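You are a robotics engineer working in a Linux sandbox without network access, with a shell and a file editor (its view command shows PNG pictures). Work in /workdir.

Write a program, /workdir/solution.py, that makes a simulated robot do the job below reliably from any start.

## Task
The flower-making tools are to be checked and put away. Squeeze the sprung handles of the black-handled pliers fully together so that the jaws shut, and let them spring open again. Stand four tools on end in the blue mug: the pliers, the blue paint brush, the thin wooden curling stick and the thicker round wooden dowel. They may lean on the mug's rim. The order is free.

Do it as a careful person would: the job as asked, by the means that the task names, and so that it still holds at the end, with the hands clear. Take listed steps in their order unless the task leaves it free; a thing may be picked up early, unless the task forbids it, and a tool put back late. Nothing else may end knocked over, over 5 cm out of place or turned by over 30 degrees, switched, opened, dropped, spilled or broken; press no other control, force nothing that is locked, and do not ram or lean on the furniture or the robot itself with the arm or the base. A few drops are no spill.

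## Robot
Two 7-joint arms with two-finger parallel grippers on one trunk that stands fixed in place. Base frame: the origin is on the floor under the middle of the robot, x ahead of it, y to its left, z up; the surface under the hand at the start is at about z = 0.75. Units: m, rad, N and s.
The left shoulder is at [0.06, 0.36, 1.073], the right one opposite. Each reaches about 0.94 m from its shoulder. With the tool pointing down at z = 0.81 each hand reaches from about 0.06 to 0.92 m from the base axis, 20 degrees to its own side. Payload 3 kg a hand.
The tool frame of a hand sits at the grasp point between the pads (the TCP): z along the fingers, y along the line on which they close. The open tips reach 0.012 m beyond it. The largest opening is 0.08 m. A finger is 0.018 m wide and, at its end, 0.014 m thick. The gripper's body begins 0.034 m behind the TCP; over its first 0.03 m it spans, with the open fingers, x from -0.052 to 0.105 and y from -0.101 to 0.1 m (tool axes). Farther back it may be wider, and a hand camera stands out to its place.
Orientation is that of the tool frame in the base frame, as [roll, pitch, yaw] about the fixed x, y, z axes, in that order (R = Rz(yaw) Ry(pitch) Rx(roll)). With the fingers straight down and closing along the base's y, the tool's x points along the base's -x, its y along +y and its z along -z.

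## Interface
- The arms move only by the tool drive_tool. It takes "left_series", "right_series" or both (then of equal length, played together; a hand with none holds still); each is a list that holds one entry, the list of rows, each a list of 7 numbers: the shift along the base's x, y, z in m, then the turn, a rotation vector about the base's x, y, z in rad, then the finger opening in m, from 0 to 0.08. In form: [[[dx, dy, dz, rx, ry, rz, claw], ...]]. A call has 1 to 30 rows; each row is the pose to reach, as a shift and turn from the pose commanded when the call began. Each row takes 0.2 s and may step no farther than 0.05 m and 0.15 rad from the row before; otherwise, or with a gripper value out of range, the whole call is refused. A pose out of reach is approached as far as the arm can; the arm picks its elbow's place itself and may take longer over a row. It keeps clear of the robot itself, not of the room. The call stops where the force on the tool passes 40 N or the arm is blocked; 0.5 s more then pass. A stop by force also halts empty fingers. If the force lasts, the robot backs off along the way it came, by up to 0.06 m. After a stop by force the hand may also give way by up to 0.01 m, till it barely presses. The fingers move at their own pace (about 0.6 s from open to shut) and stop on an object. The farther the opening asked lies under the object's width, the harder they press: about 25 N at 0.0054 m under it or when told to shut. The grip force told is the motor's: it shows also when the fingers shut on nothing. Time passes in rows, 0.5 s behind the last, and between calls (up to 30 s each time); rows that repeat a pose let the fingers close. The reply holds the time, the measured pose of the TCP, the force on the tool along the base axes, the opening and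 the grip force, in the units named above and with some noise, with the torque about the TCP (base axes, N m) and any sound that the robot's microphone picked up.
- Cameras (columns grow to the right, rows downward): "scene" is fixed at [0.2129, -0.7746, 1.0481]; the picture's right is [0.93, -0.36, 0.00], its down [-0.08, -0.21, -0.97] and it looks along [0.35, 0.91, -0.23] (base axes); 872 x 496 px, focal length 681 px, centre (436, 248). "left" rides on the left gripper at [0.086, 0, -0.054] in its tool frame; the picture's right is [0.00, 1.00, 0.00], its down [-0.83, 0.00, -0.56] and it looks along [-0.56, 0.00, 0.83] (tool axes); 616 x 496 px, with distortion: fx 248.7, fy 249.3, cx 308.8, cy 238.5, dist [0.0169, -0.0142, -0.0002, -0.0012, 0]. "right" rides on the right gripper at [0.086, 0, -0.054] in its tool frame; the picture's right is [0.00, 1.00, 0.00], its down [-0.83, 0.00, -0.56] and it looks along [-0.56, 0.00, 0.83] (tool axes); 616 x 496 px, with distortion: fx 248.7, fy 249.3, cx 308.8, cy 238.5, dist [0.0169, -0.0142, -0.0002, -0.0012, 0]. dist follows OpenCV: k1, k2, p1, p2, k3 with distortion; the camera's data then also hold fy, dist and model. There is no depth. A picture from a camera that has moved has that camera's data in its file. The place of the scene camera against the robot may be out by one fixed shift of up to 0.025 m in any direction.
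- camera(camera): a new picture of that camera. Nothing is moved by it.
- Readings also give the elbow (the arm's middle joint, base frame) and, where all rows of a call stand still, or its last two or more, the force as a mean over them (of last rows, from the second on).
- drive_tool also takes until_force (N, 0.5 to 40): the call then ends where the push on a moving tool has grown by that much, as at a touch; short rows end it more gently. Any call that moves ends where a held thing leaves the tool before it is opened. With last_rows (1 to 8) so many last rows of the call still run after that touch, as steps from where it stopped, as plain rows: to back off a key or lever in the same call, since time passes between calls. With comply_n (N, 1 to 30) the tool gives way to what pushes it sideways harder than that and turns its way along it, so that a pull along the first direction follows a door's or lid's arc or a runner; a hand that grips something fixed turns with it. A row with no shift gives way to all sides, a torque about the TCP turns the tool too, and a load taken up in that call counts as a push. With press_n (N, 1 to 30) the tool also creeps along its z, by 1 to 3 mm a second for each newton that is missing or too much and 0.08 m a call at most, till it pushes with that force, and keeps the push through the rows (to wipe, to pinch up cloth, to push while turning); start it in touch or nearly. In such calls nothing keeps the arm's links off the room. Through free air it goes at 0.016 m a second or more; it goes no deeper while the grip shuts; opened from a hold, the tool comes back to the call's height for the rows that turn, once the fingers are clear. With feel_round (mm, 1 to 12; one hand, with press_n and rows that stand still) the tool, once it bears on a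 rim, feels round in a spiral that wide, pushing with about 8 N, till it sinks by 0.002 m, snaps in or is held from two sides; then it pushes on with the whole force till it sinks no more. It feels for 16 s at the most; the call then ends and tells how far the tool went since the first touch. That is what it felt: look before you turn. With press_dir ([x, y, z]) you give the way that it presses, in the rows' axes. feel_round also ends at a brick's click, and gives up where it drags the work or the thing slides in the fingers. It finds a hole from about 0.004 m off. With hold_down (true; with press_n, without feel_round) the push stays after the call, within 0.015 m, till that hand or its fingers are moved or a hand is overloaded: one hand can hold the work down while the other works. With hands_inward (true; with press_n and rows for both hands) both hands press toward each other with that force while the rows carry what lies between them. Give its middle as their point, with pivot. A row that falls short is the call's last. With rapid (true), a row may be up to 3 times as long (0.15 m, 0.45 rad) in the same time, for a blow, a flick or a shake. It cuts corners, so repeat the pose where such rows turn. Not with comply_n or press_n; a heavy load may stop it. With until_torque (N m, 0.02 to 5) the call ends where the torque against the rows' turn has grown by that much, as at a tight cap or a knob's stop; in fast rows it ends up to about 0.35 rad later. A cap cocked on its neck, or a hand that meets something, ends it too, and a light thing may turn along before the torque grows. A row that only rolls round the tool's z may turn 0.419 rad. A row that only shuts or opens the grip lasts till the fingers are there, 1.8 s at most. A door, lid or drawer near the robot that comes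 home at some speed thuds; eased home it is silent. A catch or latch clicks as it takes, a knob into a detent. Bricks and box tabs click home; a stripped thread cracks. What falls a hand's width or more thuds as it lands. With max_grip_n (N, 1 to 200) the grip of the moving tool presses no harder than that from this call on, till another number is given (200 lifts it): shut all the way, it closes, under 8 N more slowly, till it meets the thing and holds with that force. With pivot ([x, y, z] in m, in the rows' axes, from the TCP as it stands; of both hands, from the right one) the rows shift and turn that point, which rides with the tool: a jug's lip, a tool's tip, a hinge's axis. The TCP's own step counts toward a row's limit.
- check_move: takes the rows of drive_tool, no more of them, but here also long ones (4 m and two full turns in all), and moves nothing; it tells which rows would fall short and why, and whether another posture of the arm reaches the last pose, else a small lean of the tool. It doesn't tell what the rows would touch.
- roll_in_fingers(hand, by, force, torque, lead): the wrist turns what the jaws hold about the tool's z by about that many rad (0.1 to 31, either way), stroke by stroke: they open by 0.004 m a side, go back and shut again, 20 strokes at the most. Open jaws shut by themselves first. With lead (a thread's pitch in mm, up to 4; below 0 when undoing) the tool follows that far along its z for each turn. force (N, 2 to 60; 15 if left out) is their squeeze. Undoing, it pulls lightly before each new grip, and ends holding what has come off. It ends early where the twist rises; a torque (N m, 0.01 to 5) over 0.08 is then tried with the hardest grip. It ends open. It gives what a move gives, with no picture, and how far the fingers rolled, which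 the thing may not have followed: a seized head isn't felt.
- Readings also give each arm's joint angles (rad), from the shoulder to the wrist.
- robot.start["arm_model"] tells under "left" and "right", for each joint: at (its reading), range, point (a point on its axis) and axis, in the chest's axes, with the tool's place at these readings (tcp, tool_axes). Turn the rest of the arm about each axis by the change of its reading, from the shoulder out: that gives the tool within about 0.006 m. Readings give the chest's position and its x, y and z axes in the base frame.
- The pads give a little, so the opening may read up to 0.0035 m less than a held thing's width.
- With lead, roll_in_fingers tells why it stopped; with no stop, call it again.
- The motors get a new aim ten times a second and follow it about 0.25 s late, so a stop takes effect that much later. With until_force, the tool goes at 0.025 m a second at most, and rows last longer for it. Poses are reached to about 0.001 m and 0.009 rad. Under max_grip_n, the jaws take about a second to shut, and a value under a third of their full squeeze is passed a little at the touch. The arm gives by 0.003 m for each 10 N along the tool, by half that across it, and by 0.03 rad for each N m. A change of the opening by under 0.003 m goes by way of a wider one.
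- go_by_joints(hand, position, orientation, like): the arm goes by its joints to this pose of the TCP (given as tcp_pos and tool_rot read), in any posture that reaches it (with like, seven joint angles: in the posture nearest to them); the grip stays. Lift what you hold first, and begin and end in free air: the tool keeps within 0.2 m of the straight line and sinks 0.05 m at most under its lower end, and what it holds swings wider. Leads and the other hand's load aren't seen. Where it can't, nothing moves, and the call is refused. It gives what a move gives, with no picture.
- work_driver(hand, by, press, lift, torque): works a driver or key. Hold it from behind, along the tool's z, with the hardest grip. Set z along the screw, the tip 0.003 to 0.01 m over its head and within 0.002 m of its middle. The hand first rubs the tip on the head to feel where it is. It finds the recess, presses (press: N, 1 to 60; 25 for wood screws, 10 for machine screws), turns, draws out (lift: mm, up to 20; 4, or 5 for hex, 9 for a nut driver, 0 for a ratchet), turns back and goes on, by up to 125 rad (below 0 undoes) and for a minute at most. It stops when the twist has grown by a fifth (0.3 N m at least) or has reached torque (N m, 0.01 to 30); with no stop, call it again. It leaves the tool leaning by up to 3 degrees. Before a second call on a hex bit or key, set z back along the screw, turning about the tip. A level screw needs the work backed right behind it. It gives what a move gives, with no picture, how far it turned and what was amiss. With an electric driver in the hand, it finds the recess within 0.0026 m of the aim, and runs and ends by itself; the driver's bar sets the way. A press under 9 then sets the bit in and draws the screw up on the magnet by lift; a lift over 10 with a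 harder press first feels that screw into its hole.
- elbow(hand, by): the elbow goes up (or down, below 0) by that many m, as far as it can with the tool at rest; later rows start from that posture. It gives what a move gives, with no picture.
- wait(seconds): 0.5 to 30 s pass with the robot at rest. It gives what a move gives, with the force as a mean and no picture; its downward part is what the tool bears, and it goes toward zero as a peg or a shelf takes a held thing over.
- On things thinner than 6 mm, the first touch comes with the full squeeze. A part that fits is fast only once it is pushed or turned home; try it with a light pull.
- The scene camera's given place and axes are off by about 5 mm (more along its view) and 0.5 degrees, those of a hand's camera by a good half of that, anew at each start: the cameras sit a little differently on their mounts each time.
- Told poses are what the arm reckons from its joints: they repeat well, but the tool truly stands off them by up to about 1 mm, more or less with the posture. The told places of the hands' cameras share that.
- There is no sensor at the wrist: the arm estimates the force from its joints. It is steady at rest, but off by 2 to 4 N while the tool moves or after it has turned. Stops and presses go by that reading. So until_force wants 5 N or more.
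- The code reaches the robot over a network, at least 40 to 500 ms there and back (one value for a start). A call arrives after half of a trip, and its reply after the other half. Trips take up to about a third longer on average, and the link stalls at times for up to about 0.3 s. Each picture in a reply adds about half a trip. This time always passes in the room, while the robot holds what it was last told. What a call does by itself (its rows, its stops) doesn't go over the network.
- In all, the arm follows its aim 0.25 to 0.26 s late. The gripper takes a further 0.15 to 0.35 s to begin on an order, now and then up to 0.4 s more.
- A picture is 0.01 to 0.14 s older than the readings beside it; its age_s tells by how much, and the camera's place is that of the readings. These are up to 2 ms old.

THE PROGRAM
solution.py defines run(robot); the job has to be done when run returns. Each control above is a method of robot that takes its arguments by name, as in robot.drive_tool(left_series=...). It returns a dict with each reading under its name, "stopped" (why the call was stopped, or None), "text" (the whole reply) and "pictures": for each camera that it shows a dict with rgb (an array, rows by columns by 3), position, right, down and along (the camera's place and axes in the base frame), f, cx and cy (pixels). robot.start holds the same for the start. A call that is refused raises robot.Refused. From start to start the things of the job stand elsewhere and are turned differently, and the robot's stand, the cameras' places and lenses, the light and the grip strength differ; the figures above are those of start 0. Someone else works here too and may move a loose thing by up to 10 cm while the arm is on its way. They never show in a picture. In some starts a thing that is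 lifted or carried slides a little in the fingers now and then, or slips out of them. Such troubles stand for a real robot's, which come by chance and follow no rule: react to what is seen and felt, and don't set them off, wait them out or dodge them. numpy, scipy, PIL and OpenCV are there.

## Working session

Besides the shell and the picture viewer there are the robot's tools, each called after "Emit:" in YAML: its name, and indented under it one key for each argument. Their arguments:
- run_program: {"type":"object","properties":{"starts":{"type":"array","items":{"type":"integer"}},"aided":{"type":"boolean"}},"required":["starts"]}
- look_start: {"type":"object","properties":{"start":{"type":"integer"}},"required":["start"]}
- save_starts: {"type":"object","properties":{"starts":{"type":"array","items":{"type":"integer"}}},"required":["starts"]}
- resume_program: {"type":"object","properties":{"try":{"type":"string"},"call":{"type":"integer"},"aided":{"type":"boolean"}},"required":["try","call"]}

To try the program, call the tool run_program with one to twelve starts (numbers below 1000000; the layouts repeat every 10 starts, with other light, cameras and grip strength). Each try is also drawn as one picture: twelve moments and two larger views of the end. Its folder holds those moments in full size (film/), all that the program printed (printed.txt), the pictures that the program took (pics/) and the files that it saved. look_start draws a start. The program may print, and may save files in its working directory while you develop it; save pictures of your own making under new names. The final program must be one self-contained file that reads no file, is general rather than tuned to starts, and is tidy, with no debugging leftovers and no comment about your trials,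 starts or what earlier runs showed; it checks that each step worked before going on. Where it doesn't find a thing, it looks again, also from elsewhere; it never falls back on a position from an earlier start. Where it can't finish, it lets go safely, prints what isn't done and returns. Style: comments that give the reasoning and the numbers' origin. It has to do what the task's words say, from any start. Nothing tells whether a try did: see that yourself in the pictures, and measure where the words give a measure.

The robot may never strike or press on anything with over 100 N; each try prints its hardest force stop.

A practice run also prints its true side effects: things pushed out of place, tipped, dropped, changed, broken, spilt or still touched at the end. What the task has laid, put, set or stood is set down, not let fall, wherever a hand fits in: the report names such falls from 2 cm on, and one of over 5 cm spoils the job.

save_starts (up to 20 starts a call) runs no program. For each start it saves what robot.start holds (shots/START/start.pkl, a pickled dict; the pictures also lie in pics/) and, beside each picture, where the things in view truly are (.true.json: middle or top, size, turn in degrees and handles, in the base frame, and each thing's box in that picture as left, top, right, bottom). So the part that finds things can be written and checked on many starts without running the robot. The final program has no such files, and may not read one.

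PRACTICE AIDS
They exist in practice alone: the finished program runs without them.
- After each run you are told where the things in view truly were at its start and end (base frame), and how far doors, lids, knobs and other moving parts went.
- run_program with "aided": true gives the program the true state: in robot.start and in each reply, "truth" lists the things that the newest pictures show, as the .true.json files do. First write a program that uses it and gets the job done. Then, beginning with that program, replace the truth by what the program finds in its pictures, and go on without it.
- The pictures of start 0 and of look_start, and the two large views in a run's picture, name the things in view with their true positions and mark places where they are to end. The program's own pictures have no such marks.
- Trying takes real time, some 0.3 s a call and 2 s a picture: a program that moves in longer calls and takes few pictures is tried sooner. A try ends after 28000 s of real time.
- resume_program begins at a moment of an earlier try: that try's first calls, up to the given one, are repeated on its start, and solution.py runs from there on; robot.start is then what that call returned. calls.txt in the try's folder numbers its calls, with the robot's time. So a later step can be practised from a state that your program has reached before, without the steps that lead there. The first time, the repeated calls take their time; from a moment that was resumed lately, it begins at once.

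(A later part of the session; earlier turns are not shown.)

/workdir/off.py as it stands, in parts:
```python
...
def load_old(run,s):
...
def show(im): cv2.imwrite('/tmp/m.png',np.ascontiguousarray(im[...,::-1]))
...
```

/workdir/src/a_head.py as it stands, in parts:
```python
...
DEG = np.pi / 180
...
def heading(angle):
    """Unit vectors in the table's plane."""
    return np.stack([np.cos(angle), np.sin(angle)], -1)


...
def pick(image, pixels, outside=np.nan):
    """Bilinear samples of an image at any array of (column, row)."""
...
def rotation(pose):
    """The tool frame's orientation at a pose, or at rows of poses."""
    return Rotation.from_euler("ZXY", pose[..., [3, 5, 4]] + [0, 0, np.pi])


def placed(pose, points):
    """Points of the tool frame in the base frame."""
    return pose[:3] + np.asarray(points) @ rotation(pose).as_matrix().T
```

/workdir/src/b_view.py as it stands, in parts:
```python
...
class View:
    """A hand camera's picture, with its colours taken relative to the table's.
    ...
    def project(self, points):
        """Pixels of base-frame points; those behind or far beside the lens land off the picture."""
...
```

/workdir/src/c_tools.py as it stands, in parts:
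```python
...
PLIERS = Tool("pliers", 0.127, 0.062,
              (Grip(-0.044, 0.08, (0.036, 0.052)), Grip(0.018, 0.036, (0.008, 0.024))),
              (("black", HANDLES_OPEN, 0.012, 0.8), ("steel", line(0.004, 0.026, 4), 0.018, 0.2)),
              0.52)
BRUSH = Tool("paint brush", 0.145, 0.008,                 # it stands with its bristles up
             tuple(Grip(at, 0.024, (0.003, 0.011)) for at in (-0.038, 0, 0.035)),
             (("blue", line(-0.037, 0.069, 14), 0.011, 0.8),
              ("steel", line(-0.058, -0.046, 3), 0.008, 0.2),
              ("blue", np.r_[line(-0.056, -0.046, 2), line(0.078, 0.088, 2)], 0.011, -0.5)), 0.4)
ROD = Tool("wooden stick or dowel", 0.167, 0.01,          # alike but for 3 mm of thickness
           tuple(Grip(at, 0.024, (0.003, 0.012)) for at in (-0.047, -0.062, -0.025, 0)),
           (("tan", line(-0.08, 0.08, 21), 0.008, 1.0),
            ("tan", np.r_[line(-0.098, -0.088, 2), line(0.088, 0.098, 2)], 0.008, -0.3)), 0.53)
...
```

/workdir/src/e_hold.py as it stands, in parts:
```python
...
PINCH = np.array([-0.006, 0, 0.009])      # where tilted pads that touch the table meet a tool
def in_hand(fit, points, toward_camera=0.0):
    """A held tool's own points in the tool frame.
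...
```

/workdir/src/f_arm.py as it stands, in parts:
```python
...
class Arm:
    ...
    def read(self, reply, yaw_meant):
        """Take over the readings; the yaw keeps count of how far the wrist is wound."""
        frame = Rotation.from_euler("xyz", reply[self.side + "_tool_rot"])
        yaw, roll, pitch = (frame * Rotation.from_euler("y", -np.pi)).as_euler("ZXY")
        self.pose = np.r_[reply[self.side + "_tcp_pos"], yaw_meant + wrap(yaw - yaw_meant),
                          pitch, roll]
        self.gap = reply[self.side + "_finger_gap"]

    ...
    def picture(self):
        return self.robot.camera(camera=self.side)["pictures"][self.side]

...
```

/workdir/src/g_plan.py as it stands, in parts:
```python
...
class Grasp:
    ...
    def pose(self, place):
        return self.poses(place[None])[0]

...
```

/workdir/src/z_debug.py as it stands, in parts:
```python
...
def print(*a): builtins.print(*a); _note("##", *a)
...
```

Emit:
run_program:
  starts: [0]
  aided: true

```text
start 0: the program ran to its end; ended at 512 s after 390 calls; force stops 0; side effects: none; picture: runs/005_start0/film.png
truly, at the start (base frame, m): pliers handle middle [0.611, 0.247, 0.754], turned to -0.0 degrees (shut 0.0, open 14.0); black-handled pliers middle [0.59, 0.263, 0.755], turned 76.0 degrees; spare mug top [0.634, -0.104, 0.757], turned -100.0 degrees; blue paint brush middle [0.458, 0.16, 0.754], turned -109.0 degrees; wooden curling stick middle [0.477, 0.458, 0.754], turned 111.0 degrees; long wooden dowel middle [0.587, -0.306, 0.755], turned -1.0 degrees; blue mug middle [0.631, -0.122, 0.797], turned -100.0 degrees; glue nozzle cap middle [0.825, -0.267, 0.862], turned -105.0 degrees; number 3 glue bottle middle [0.825, -0.267, 0.796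], turned -105.0 degrees; black wax crayon middle [0.749, -0.076, 0.757], turned 13.0 degrees; pale pink crepe paper scrap middle [0.795, -0.155, 0.751], its own corners [[0.823, -0.148, 0.75], [0.788, -0.131, 0.75], [0.762, -0.164, 0.75], [0.807, -0.179, 0.75]], 100% lying open; lilac crepe paper swatch middle [0.804, -0.2, 0.75], its own corners [[0.837, -0.181, 0.75], [0.776, -0.181, 0.75], [0.773, -0.214, 0.75], [0.829, -0.223, 0.75]], 100% lying open; purple pastel pan middle [0.83, -0.088, 0.756], turned 180.0 degrees; pale pink crepe paper scrap middle [0.781, 0.004, 0.752], its own corners [[0.801, 0.027, 0.752], [0.779, 0.048, 0.754], [0.755, -0.026, 0.75], [0.793, -0.033, 0.751]], 100% lying open; cream pastel stick middle [0.914, -0.225, 0.778], turned 178.0 degrees; bright blue pastel stick middle [0.917, -0.192, 0.778], turned 179.0 degrees
truly, at the end (base frame, m): pliers handle middle [0.616, -0.081, 0.849], turned to -0.0 degrees (shut 0.0, open 14.0); black-handled pliers middle [0.593, -0.094, 0.85], turned 143.0 degrees; spare mug top [0.634, -0.104, 0.757], turned -100.0 degrees; blue paint brush middle [0.649, -0.121, 0.824], turned -44.0 degrees; wooden curling stick middle [0.694, -0.031, 0.761], turned 137.0 degrees; long wooden dowel middle [0.618, -0.093, 0.83], turned -21.0 degrees; crimper crank middle [0.559, -0.765, 0.893], turned to 0.0 degrees (shut 0.0, open 360.0); blue bottle vase middle [0.73, -0.5, 0.823], turned 180.0 degrees; kraft card strip middle [0.69, -0.73, 0.75], turned -174.0 degrees; cream colour test card middle [0.75, 0.62, 0.75], turned -176.0 degrees
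truly, parts that move: pliers handle turns from 0 (shut) to 14 (open) degrees: -0 at the start, -0 to 14 on the way, -0 at the end; crimper crank turns from 0 (shut) to 360 (open) degrees: 0 at the start, 0 to 0 on the way, 0 at the end; crimper rear roller turns from 0 (shut) to 360 (open) degrees: 0 at the start, 0 to 0 on the way, 0 at the end
Putting away the pliers.
Putting away the paint brush.
Putting away the wooden stick or dowel.
Putting away the wooden stick or dowel.
Putting away the wooden stick or dowel.
Trouble: no hand can take it where it lies.
Putting away the wooden stick or dowel.
Trouble: no hand can take it where it lies.
Putting away the wooden stick or dowel.
Trouble: no hand can take it where it lies.
Putting away the wooden stick or dowel.
Trouble: no hand can take it where it lies.
Putting away the wooden stick or dowel.
Trouble: no hand can take it where it lies.
Putting away the wooden stick or dowel.
Trouble: no hand can take it where it lies.
Putting away the wooden stick or dowel.
Trouble: no hand can take it where it lies.
Not done: a wooden stick or dowel is not in the mug
```

View /workdir/runs/005_start0/film.png

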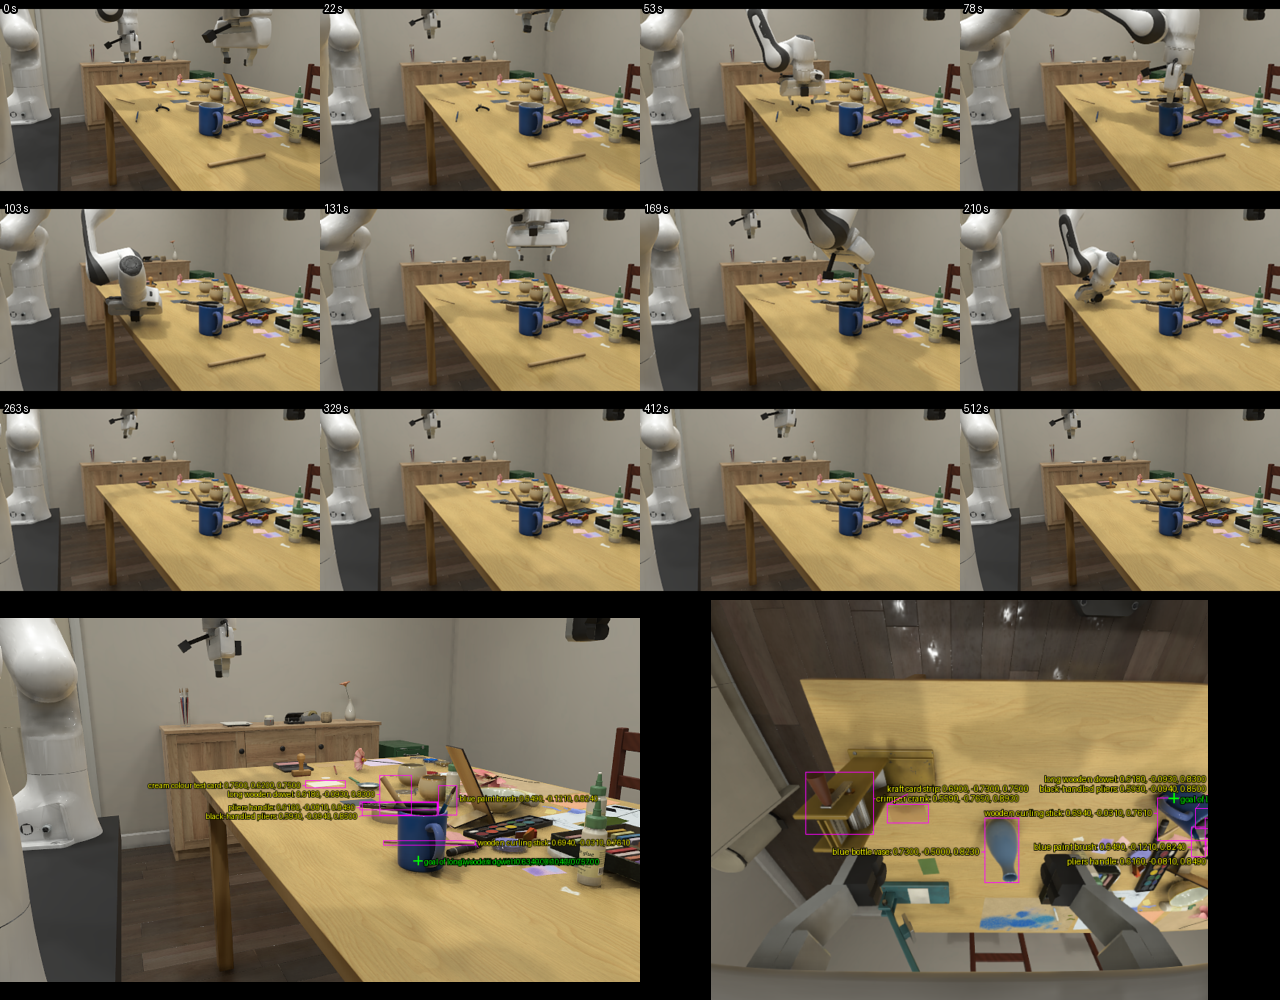

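```bash
cd /workdir; grep -v "sweep" runs/005_start0/trace.txt | head -125 | sed 's/<put_away//; s/ F \[[^]]*\]//; s/q \[.*\]//' | cut -c1-150
```

```text
   > find_mount_error [0.004  0.0001 0.0043]
   > find_mount_error [-0.0017 -0.0008  0.0013]
   > find_lying [(array([0.6015, 0.2666, 1.357 ]), 0.8118726015090942)]
   > find_lying [(array([0.4581, 0.1627, 1.2348]), 0.7395880818367004)]
   > find_lying [(array([ 0.5851, -0.3051, -0.0175]), 0.8846073746681213), (array([0.4768, 0.4604, 1.9417]), 0.8806560635566711)]
   > find_mug [ 0.6313 -0.1042  4.5379]
32 go_to_rest<rest<survey right t=32.1 [0.4493, -0.6002, 1.08] [-0. -0.  0.] gap 0.08 0.0   
## Putting away the pliers.
33 can_go<choose_grasp<g<hover_over left every row is in reach
   > choose_grasp ('left', -0.044, False, 10, 0, None, array([0.6015, 0.2666, 1.357 ]))
34 go<travel<hover_over<take left t=41.1 [0.5928, 0.2275, 0.8336] [-102.   10.    0.] gap 0.08 0.0   
35 picture<look<find_again<hover_over left
   > find_lying [(array([0.6015, 0.2644, 1.3614]), 0.8540710210800171)]
36 go<touch_table<take left t=42.7 [0.5934, 0.2261, 0.7891] [-102.   10.    0.] gap 0.08 0.0   
37 go<touch_table<take left t=44.5 [0.5934, 0.2259, 0.7668] [-102.   10.    0.] gap 0.08 0.0   
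38 go<touch_table<take left t=46.6 [0.5935, 0.2261, 0.7635] [-102.   10.   -0.] gap 0.08 0.0  stopped in row 8 (left hand): the force on the tool chan
39 go<touch_table<take left t=47.4 [0.5936, 0.2258, 0.7644] [-102.   10.    0.] gap 0.08 0.0   
40 fingers<squeeze<take left t=49.1 [0.5936, 0.2258, 0.7644] [-102.   10.    0.] gap 0.0445 24.6   thud
41 fingers<squeeze<take left t=50.3 [0.5935, 0.2258, 0.7644] [-102.   10.    0.] gap 0.0796 0.1   
42 go<squeeze<take left t=51.5 [0.5928, 0.226, 0.8347] [-102.   10.    0.] gap 0.0796 0.1   
43 picture<look<find_again<squeeze left
   > find_lying [(array([0.6023, 0.2657, 1.3701]), 0.8562079668045044)]
44 go<touch_table<take left t=53.0 [0.5951, 0.2269, 0.7884] [-102.   10.   -0.] gap 0.0796 0.1   
45 go<touch_table<take left t=54.8 [0.5944, 0.2265, 0.767] [-101.   10.    0.] gap 0.0796 0.1   
46 go<touch_table<take left t=56.8 [0.5945, 0.2265, 0.7633] [-101.   10.    0.] gap 0.0796 0.0  stopped in row 7 (left hand): the force on the tool ch
47 go<touch_table<take left t=57.6 [0.5943, 0.2265, 0.7644] [-101.   10.    0.] gap 0.0796 0.1   
48 fingers<take left t=59.3 [0.5942, 0.2264, 0.7644] [-102.   10.    0.] gap 0.0445 24.0   thud
49 can_go<stand_in_mug left every row is in reach
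50 go<travel<stand_in_mug left t=63.4 [0.6121, 0.0145, 0.9849] [-39. -10.   0.] gap 0.0445 24.5   
51 picture<look<stand_in_mug left
   > measure (1.3867487944817325, array([-0.045 , 90.5   ,  2.0054]))
   > find_mug [ 0.6338 -0.1021  1.9199]
52 can_go<stand_in_mug left every row is in reach
53 go<travel<stand_in_mug left t=65.7 [0.6379, -0.1098, 1.003] [-39.   6.  -0.] gap 0.0445 23.9   
54 go<stand_in_mug left t=66.7 [0.6377, -0.1108, 0.9738] [-39.   6.  -0.] gap 0.0445 24.5   
55 picture<look<stand_in_mug left
   > measure (1.4852546707480057, array([-0.046 , 92.5   ,  1.4324]))
56 go<stand_in_mug left t=67.7 [0.6386, -0.1088, 0.9766] [-39.   8.  -0.] gap 0.0445 24.9   
57 go<stand_in_mug left t=71.1 [0.6363, -0.1087, 0.9356] [-39.   7.  -0.] gap 0.0445 24.0   
58 picture<look<stand_in_mug left
59 go<stand_in_mug left t=75.4 [0.6328, -0.1043, 0.8859] [-39.   8.   0.] gap 0.0445 24.1   
60 go<stand_in_mug left t=77.8 [0.6325, -0.1048, 0.8728] [-39.   7.  -0.] gap 0.0445 24.2   
61 picture<look<stand_in_mug left
62 fingers<stand_in_mug left t=79.2 [0.6325, -0.1048, 0.8726] [-39.   7.  -0.] gap 0.0796 0.1   
63 go<stand_in_mug left t=81.4 [0.6371, -0.1082, 1.0073] [-39.   7.  -0.] gap 0.0796 0.0   
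64 go<travel<look_into_mug left t=85.2 [0.6796, -0.0449, 0.994] [51. 12.  0.] gap 0.0796 0.1   
65 picture<look<look_into_mug left
   > free_spot [-0. -0.]
66 go<go_to_rest<rest left t=86.7 [0.6788, -0.0453, 1.0805] [51. 12.  0.] gap 0.0796 0.1   
67 go_to_rest<rest left t=90.1 [0.4497, 0.6007, 1.0794] [ 0.  0. -0.] gap 0.0796 0.1   
## Putting away the paint brush.
68 can_go<choose_grasp<g<hover_over left every row is in reach
   > choose_grasp ('left', -0.038, False, 40, 0, None, array([0.4581, 0.1627, 1.2348]))
69 go<travel<hover_over<take left t=95.1 [0.4452, 0.1246, 0.8352] [-109.   40.   -0.] gap 0.0796 0.1   
70 picture<look<find_again<hover_over left
   > find_lying [(array([0.4592, 0.1627, 1.2392]), 0.8202476501464844)]
71 go<touch_table<take left t=97.3 [0.4467, 0.1259, 0.7905] [-109.   40.   -0.] gap 0.0238 0.0   
72 go<touch_table<take left t=99.0 [0.4463, 0.1259, 0.769] [-109.   40.   -0.] gap 0.0238 0.0   
73 go<touch_table<take left t=101.2 [0.4462, 0.1263, 0.7651] [-109.   40.   -0.] gap 0.0238 0.1  stopped in row 8 (left hand): the force on the tool c
74 go<touch_table<take left t=101.9 [0.4463, 0.1261, 0.7658] [-109.   40.   -0.] gap 0.0238 0.1   
75 fingers<take left t=103.1 [0.4463, 0.126, 0.7658] [-109.   40.   -0.] gap 0.0062 25.1   
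76 can_go<stand_in_mug left every row is in reach
77 go<travel<stand_in_mug left t=107.3 [0.6161, 0.016, 0.9854] [-38. -10.  -0.] gap 0.006 24.9   
78 picture<look<stand_in_mug left
   > measure (1.7102300441464118, array([-0.044 , 44.5   ,  0.2865]))
   > find_mug [ 0.6354 -0.1016  0.8727]
79 can_go<stand_in_mug left every row is in reach
80 go<travel<stand_in_mug left t=110.4 [0.6371, -0.1052, 1.0536] [-39. -41.   1.] gap 0.0059 25.6   
81 go<stand_in_mug left t=112.0 [0.6387, -0.1041, 0.976] [-39. -40.  -0.] gap 0.0059 24.8   
82 picture<look<stand_in_mug left
   > measure (1.7756833366663551, array([-0.044, 42.   ,  0.573]))
83 go<stand_in_mug left t=113.0 [0.6376, -0.1043, 0.9755] [-38. -43.  -0.] gap 0.0059 25.0   
84 go<stand_in_mug left t=116.4 [0.635, -0.1029, 0.9356] [-39. -43.  -0.] gap 0.0059 24.3   
85 picture<look<stand_in_mug left
86 go<stand_in_mug left t=120.5 [0.6314, -0.0999, 0.885] [-39. -43.   0.] gap 0.0059 25.0   
87 go<stand_in_mug left t=122.9 [0.6306, -0.1002, 0.8729] [-38. -43.   0.] gap 0.0059 25.1   
88 picture<look<stand_in_mug left
89 fingers<stand_in_mug left t=124.3 [0.6306, -0.1002, 0.873] [-38. -43.   0.] gap 0.0239 0.0   
90 go<stand_in_mug left t=126.5 [0.6068, -0.0807, 0.9955] [-38. -43.   0.] gap 0.0239 0.0   
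91 go<travel<look_into_mug left t=130.7 [0.681, -0.0452, 0.994] [51. 12. -0.] gap 0.0798 0.1   
92 picture<look<look_into_mug left
   > free_spot [0.009 0.012]
93 go<go_to_rest<rest left t=132.1 [0.6811, -0.0443, 1.0801] [51. 12. -0.] gap 0.0798 0.1   
94 go_to_rest<rest left t=135.3 [0.4493, 0.5997, 1.0806] [ 0.  0. -0.] gap 0.0798 0.1   
## Putting away the wooden stick or dowel.
95 can_go<choose_grasp<g<hover_over left left hand would fall short: row 8, 9, 10, 11, 12, 13, 14, 15, 16, 17, 18, 19, 20, 21 (row 8: joint 5, 6 at it
96 can_go<choose_grasp<g<hover_over right every row is in reach
   > choose_grasp ('right', -0.047, False, 40, 0, None, array([ 0.5851, -0.3051, -0.0175]))
97 go<travel<hover_over<take right t=141.8 [0.5201, -0.3628, 0.8841] [143.  32.   0.] gap 0.08 0.0   
98 go<travel<hover_over<take right t=143.8 [0.5368, -0.3051, 0.8355] [179.  40.  -0.] gap 0.08 0.0   
99 picture<look<find_again<hover_over right
   > find_lying [(array([ 0.5944, -0.3051,  3.0892]), 0.8750510215759277)]
100 go<touch_table<take right t=145.7 [0.5461, -0.3021, 0.7897] [177.  40.  -0.] gap 0.0242 0.1   
101 go<touch_table<take right t=147.5 [0.547, -0.3027, 0.7687] [177.  40.   0.] gap 0.0242 0.0   
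102 go<touch_table<take right t=149.6 [0.5459, -0.303, 0.7651] [177.  40.   0.] gap 0.0242 0.0  stopped in row 8 (right hand): the force on the tool c
103 go<touch_table<take right t=150.4 [0.546, -0.3028, 0.7659] [177.  40.   0.] gap 0.0242 0.1   
104 fingers<take right t=151.6 [0.546, -0.3029, 0.7659] [177.  40.   0.] gap 0.0088 24.8   
105 can_go<stand_in_mug right every row is in reach
106 go<travel<stand_in_mug right t=157.1 [0.5507, -0.2246, 0.9587] [58.  5.  0.] gap 0.0088 25.3   
107 go<travel<stand_in_mug right t=159.7 [0.5512, -0.1894, 0.985] [  4. -10.  -0.] gap 0.0088 25.2   
108 picture<look<stand_in_mug right
   > measure (1.6889579357416724, array([-0.039, 37.5  ,  0.   ]))
   > find_mug [ 0.6466 -0.1065  3.3161]
109 can_go<stand_in_mug right every row is in reach
110 go<travel<stand_in_mug right t=163.2 [0.6594, -0.0939, 1.0578] [  4. -47.   0.] gap 0.0088 24.9   
111 go<stand_in_mug right t=164.6 [0.659, -0.094, 0.9811] [  4. -48.   0.] gap 0.0088 24.8   
112 picture<look<stand_in_mug right
   > measure (1.7036872969490546, array([-0.038, 37.   ,  0.573]))
113 go<stand_in_mug right t=165.6 [0.66, -0.0959, 0.9798] [  4. -48.  -0.] gap 0.0088 25.3   
114 go<stand_in_mug right t=167.3 [0.6587, -0.0959, 0.9708] [  4. -48.   0.] gap 0.0088 24.8  stopped in row 6 (right hand): the force on the tool cha
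115 picture<look<stand_in_mug right
116 go<stand_in_mug right t=168.6 [0.6585, -0.0957, 0.9708] [  4. -48.  -0.] gap 0.0088 25.4  stopped in row 3 (right hand): the force on the tool cha
117 picture<look<stand_in_mug right
118 go<stand_in_mug right t=170.2 [0.6599, -0.0953, 1.0568] [  4. -48.   0.] gap 0.0088 25.3   
119 can_go<stand_in_mug right every row is in reach
120 go<travel<stand_in_mug right t=173.5 [0.5837, -0.0041, 0.9864] [-17. -10.   0.] gap 0.0088 25.4   
121 picture<look<stand_in_mug right
   > measure (1.694036646542755, array([-0.042 , 41.    ,  0.8594]))
   > find_mug [ 0.6319 -0.1145  2.0944]
122 can_go<stand_in_mug right every row is in reach
123 go<travel<stand_in_mug right t=176.8 [0.6441, -0.1063, 1.0615] [-17. -44.  -0.] gap 0.0088 24.9   
124 go<stand_in_mug right t=178.2 [0.6446, -0.105, 0.985] [-17. -44.  -0.] gap 0.0088 24.3   
125 picture<look<stand_in_mug right
   > measure (1.6707727720803793, array([-0.038 , 39.5   , -0.2865]))
126 go<stand_in_mug right t=179.2 [0.6455, -0.1027, 0.9797] [-17. -45.   0.] gap 0.0088 25.2   
```

```bash
cd /workdir && cat >> off.py <<'E'
def load(run,tag=None):
    V=[]
    for e in pickle.load(open(f'/workdir/runs/{run}/log.pkl','rb')):
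        if tag and not any(t in e['tag'] for t in tag.split('|')): continue
        p=dict(e['picture']); p['rgb']=cv2.imdecode(p.pop('png'),1)
        v=View(p,e['pose'],e['gap'],e['err']); v.tag=e['tag']; v.n=e['n']; v.hand=e['hand']; v.held=e['hold']; v.run=run
        v.truth={x['name']:x for x in e['truth'] or []}; V.append(v)
    return V
def tile(ims,cols,k=1):
    ims=[cv2.resize(i,None,fx=k,fy=k,interpolation=cv2.INTER_AREA if k<1 else cv2.INTER_LINEAR) for i in ims]
    ims+=[0*ims[0]]*(-len(ims)%cols)
    show(np.vstack([np.hstack(ims[i:i+cols]) for i in range(0,len(ims),cols)]))
def dots(im,px,col=(255,0,0),r=2):
    for p in np.reshape(px,(-1,2)):
        if np.isfinite(p).all() and np.abs(p).max()<5000: cv2.circle(im,(int(p[0]*16),int(p[1]*16)),int(r*16),col,-1,cv2.LINE_AA,4)
def label(im,t,k=0.7): cv2.putText(im,str(t),(3,int(26*k)),0,k,(255,0,0),2 if k>0.6 else 1); return im
E
cat > /tmp/t7.py <<'E'
exec(open('/workdir/off.py').read())
V=load('005_start0','stand_in|look_into')
for v in V:
    if v.held:
        print(v.n,v.held[0][:5],v.held[2]/[1,DEG,DEG],v.pose[:3],v.pose[3:]/DEG,[(n[-6:],t['centre'],t.get('yaw'),t.get('tilt'),t.get('pivot'),t.get('foot_top_z')) for n,t in v.truth.items() if any(k in n for k in('pliers h','blue paint b','curling','dowel')) and np.linalg.norm(t['centre']-v.pose[:3])<0.06])
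tile([label(v.picture['rgb'].copy(),v.n) for v in V][:24],5,0.48)
E
python3 /tmp/t7.py
```

```text
51 plier [-0.044 60.     0.   ] [0.612 0.015 0.985] [-38.865 -10.084   0.09 ] [('handle', [0.601, 0.035, 0.966], None, None, [0.57, 0.046, 0.955], None)]
55 plier [-0.045 90.5    2.005] [ 0.638 -0.111  0.974] [-39.164   5.615  -0.034] [('handle', [0.624, -0.087, 0.962], None, None, [0.592, -0.075, 0.959], None)]
58 plier [-0.046 92.5    1.432] [ 0.636 -0.109  0.936] [-39.155   7.391  -0.09 ] [('handle', [0.622, -0.085, 0.924], None, None, [0.59, -0.072, 0.923], None)]
61 plier [-0.046 92.5    1.432] [ 0.632 -0.105  0.873] [-39.213   7.391  -0.09 ] [('handle', [0.618, -0.081, 0.861], None, None, [0.586, -0.069, 0.86], None)]
78 paint [-0.038 40.     0.   ] [0.616 0.016 0.985] [-38.468 -10.084  -0.259] [(' brush', [0.603, 0.026, 0.947], -38.0, 51, None, [0.888, 1.006])]
82 paint [-0.044 44.5    0.286] [ 0.639 -0.104  0.976] [-38.939 -40.279  -0.07 ] [(' brush', [0.643, -0.108, 0.933], -37.0, 81, None, [0.861, 1.005])]
85 paint [-0.044 42.     0.573] [ 0.635 -0.103  0.936] [-38.965 -43.43   -0.149] [(' brush', [0.641, -0.108, 0.893], -36.0, 84, None, [0.821, 0.966])]
88 paint [-0.044 42.     0.573] [ 0.631 -0.1    0.873] [-38.454 -42.686   0.151] [('handle', [0.617, -0.081, 0.849], None, None, [0.584, -0.071, 0.85], None), (' brush', [0.636, -0.105, 0.83], -39.0, 84, None, [0.758, 0.903])]
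108 woode [-0.047 40.     0.   ] [ 0.551 -0.189  0.985] [ 4.181 -9.97  -0.203] [(' dowel', [0.534, -0.191, 0.946], -174.0, 50, None, [0.878, 1.015])]
112 woode [-0.039 37.5    0.   ] [ 0.659 -0.094  0.981] [  3.883 -47.785   0.061] [(' dowel', [0.669, -0.094, 0.94], -149.0, 88, None, [0.855, 1.025])]
115 woode [-0.038 37.     0.573] [ 0.659 -0.096  0.971] [  4.414 -48.071   0.023] [(' dowel', [0.669, -0.096, 0.93], -160.0, 88, None, [0.845, 1.015])]
117 woode [-0.038 37.     0.573] [ 0.658 -0.096  0.971] [  4.256 -48.128  -0.016] [(' dowel', [0.669, -0.095, 0.93], -161.0, 88, None, [0.845, 1.015])]
121 woode [-0.038 37.     0.573] [ 0.584 -0.004  0.986] [-16.806  -9.683   0.09 ] [(' dowel', [0.568, 0.001, 0.947], 163.0, 52, None, [0.877, 1.017])]
125 woode [-0.042 41.     0.859] [ 0.645 -0.105  0.985] [-16.586 -44.118  -0.23 ] [(' dowel', [0.653, -0.108, 0.943], 170.0, 87, None, [0.858, 1.028])]
128 woode [-0.038 39.5   -0.286] [ 0.642 -0.102  0.94 ] [-16.52  -45.379   0.185] [(' dowel', [0.651, -0.105, 0.898], 164.0, 88, None, [0.813, 0.983])]
131 woode [-0.038 39.5   -0.286] [ 0.637 -0.101  0.883] [-16.616 -45.379  -0.306] [('handle', [0.617, -0.081, 0.849], None, None, [0.584, -0.073, 0.85], None), (' dowel', [0.647, -0.104, 0.842], 176.0, 88, None, [0.757, 0.927])]
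148 woode [-0.047 40.     0.   ] [0.61  0.002 0.985] [-39.947  -9.912  -0.203] [(' stick', [0.595, 0.014, 0.94], 140.0, 52, None, [0.873, 1.007])]
151 woode [-0.047 43.5    0.859] [0.621 0.023 0.985] [-38.323  -9.912  -0.09 ] [(' stick', [0.605, 0.035, 0.94], 142.0, 52, None, [0.873, 1.007])]
155 woode [-0.048 43.5    0.286] [ 0.634 -0.111  0.991] [-37.77  -41.712   0.154] [(' stick', [0.64, -0.115, 0.942], 142.0, 83, None, [0.859, 1.024])]
158 woode [-0.049 43.5    2.865] [ 0.628 -0.114  0.951] [-38.368 -41.196  -0.069] [(' stick', [0.633, -0.119, 0.903], 142.0, 83, None, [0.82, 0.985])]
160 woode [-0.049 43.5    2.865] [ 0.628 -0.113  0.941] [-37.776 -41.539   0.017] [(' stick', [0.633, -0.118, 0.893], 142.0, 83, None, [0.81, 0.975])]
164 woode [-0.049 43.5    2.865] [0.615 0.017 0.985] [-38.782 -10.428  -0.09 ] [(' stick', [0.599, 0.029, 0.94], 141.0, 52, None, [0.872, 1.007])]
168 woode [-0.049 44.     0.   ] [ 0.647 -0.111  0.992] [-38.649 -40.909   0.069] [(' stick', [0.644, -0.109, 0.945], 141.0, 69, None, [0.867, 1.024])]
171 woode [-0.054 73.5   -0.859] [ 0.649 -0.111  0.962] [-38.805 -11.803   0.089] [(' stick', [0.629, -0.095, 0.922], 141.0, 42, None, [0.864, 0.98])]
174 woode [-0.054 73.5   -0.859] [ 0.646 -0.107  0.899] [-38.841 -11.287  -0.089] [(' stick', [0.621, -0.087, 0.868], 141.0, 29, None, [0.825, 0.91])]
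```

View /tmp/m.png

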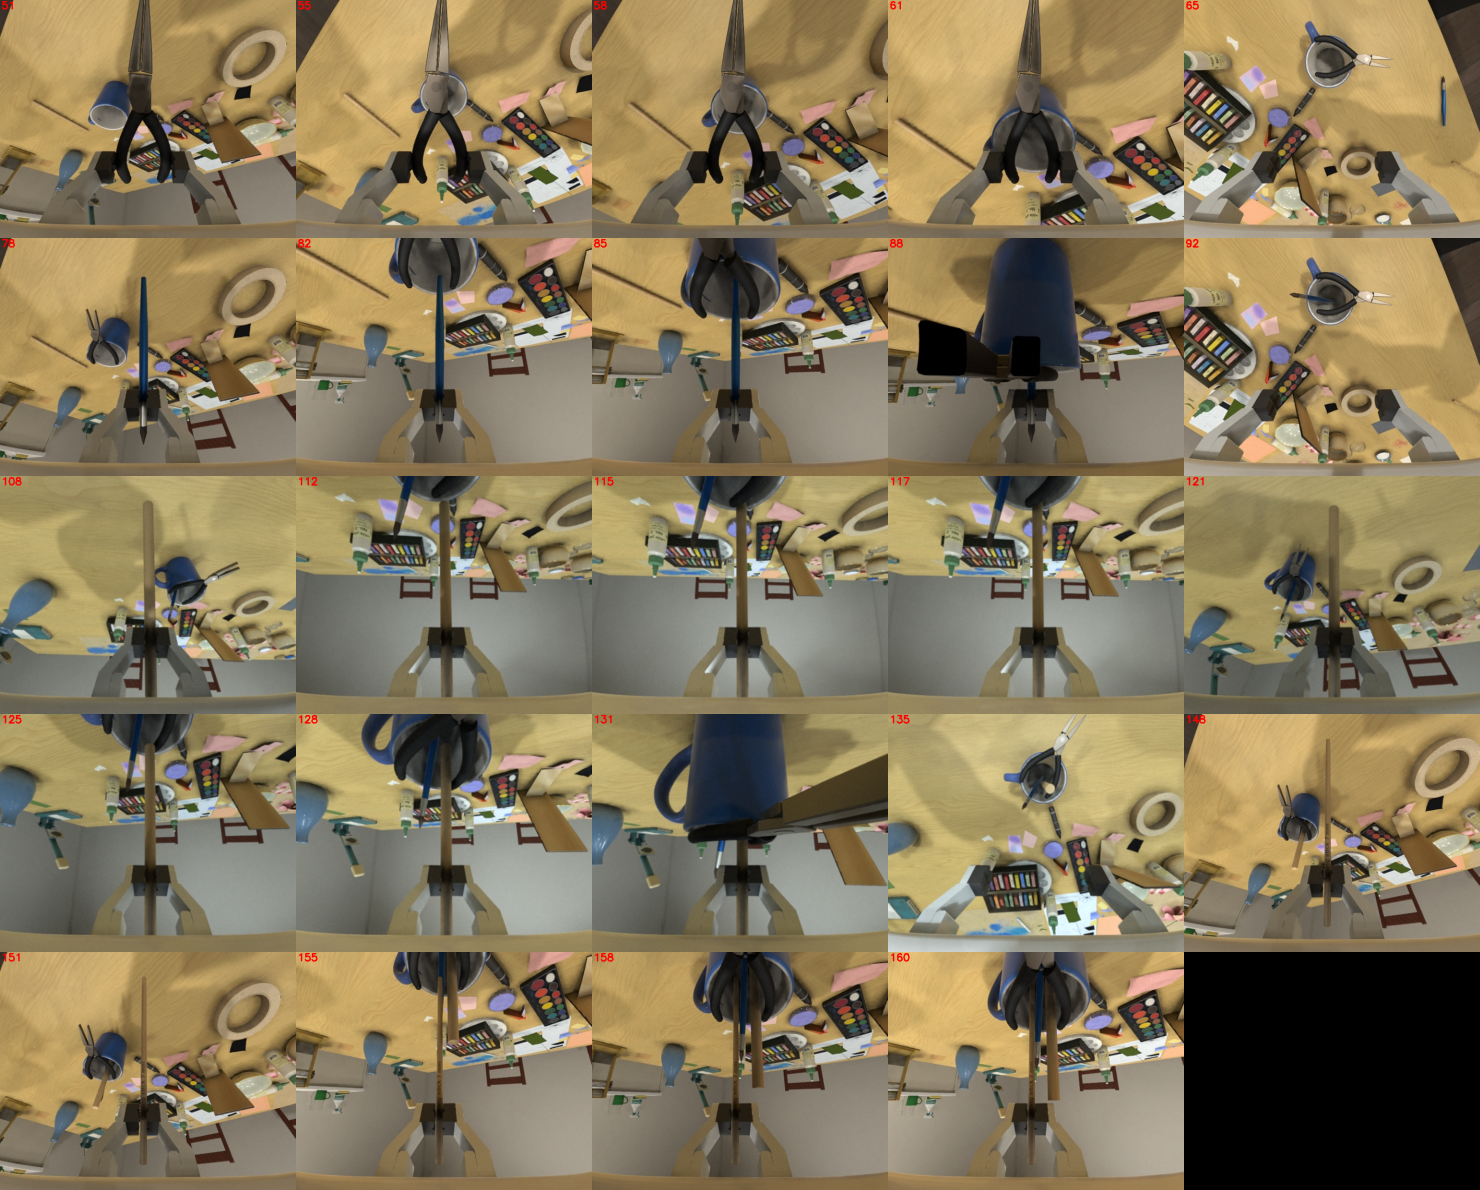

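```bash
cd /workdir && cat >> off.py <<'E'
def true_fit(v,name=None):
    """(tool, at, angle, skew, distance of axis from PINCH) of whatever tool is in the fingers"""
    Ri=rotation(v.pose).inv(); out=[]
    for n,tool in(('blue paint brush',BRUSH),('wooden curling stick',ROD),('long wooden dowel',ROD)):
        if n not in v.truth: continue
        t=v.truth[n]; c=Ri.apply(t['centre']-v.pose[:3])-PINCH
        for sg in(1,-1):
            ti=sg*t['tilt']*DEG; d=Ri.apply(np.r_[heading(t['yaw']*DEG)*np.cos(ti),np.sin(ti)])
            if d@c<0: d=-d
            out.append((np.linalg.norm(c-d*(d@c)),tool,np.array([-(d@c),np.arctan2(d[2],d[0]),d[1]]),n))
    if 'pliers handle' in v.truth and v.gap>0.03:
        c=Ri.apply(v.truth['pliers handle']['pivot']-v.pose[:3])-PINCH; r=np.linalg.norm(c)
        if r<0.095: out.append((0,PLIERS,np.array([0.0205-r,np.arctan2(c[2],c[0]),c[1]/r]),'pliers'))
    o=min(out,key=lambda o:o[0]) if out else None
    return o if o and o[0]<0.012 else None
E
cat > /tmp/t8.py <<'E'
exec(open('/workdir/off.py').read())
V={v.n:v for v in load('005_start0','stand_in')}
O=[v for v in load_old('003_start0',0) if v.gap<0.05 and true_fit(v) and true_fit(v)[1] is PLIERS]
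ims=[]
for v in [V[55],O[3],V[78],V[148],V[121]]:
    d,tool,fit,n=true_fit(v); print(n,d,fit/[1,DEG,DEG],v.gap)
    h=0.028 if tool is PLIERS else 0.01
    X,Y=np.meshgrid(np.arange(-0.09,0.09,0.000125),np.arange(-h,h,0.000125))
    P=placed(v.pose,in_hand(fit,np.c_[X.ravel(),Y.ravel()])).reshape(*X.shape,3)
    im=(255*(np.nan_to_num(pick(v.picture['rgb'].astype(np.float32),v.project(P)))/255)**0.7).astype(np.uint8)
    im[::3,::80]=(0,255,0); im[:,720]=(255,0,0); im[int(h/0.000125)%40::40,::4]=(0,255,0); im[int(h/0.000125),::2]=(255,0,0); ims.append(im)
show(np.vstack(ims))
E
python3 /tmp/t8.py
```

```text
pliers 0 [-0.043 10.375 -0.99 ] 0.0445
pliers 0 [-0.051 39.9    0.968] 0.0444
blue paint brush 0.0006348135552873712 [-0.039 40.917 -0.093] 0.006
wooden curling stick 0.001967352599061341 [-0.046 42.088  0.192] 0.006
long wooden dowel 0.0006100176904300971 [-0.04  42.317  0.048] 0.0088
```

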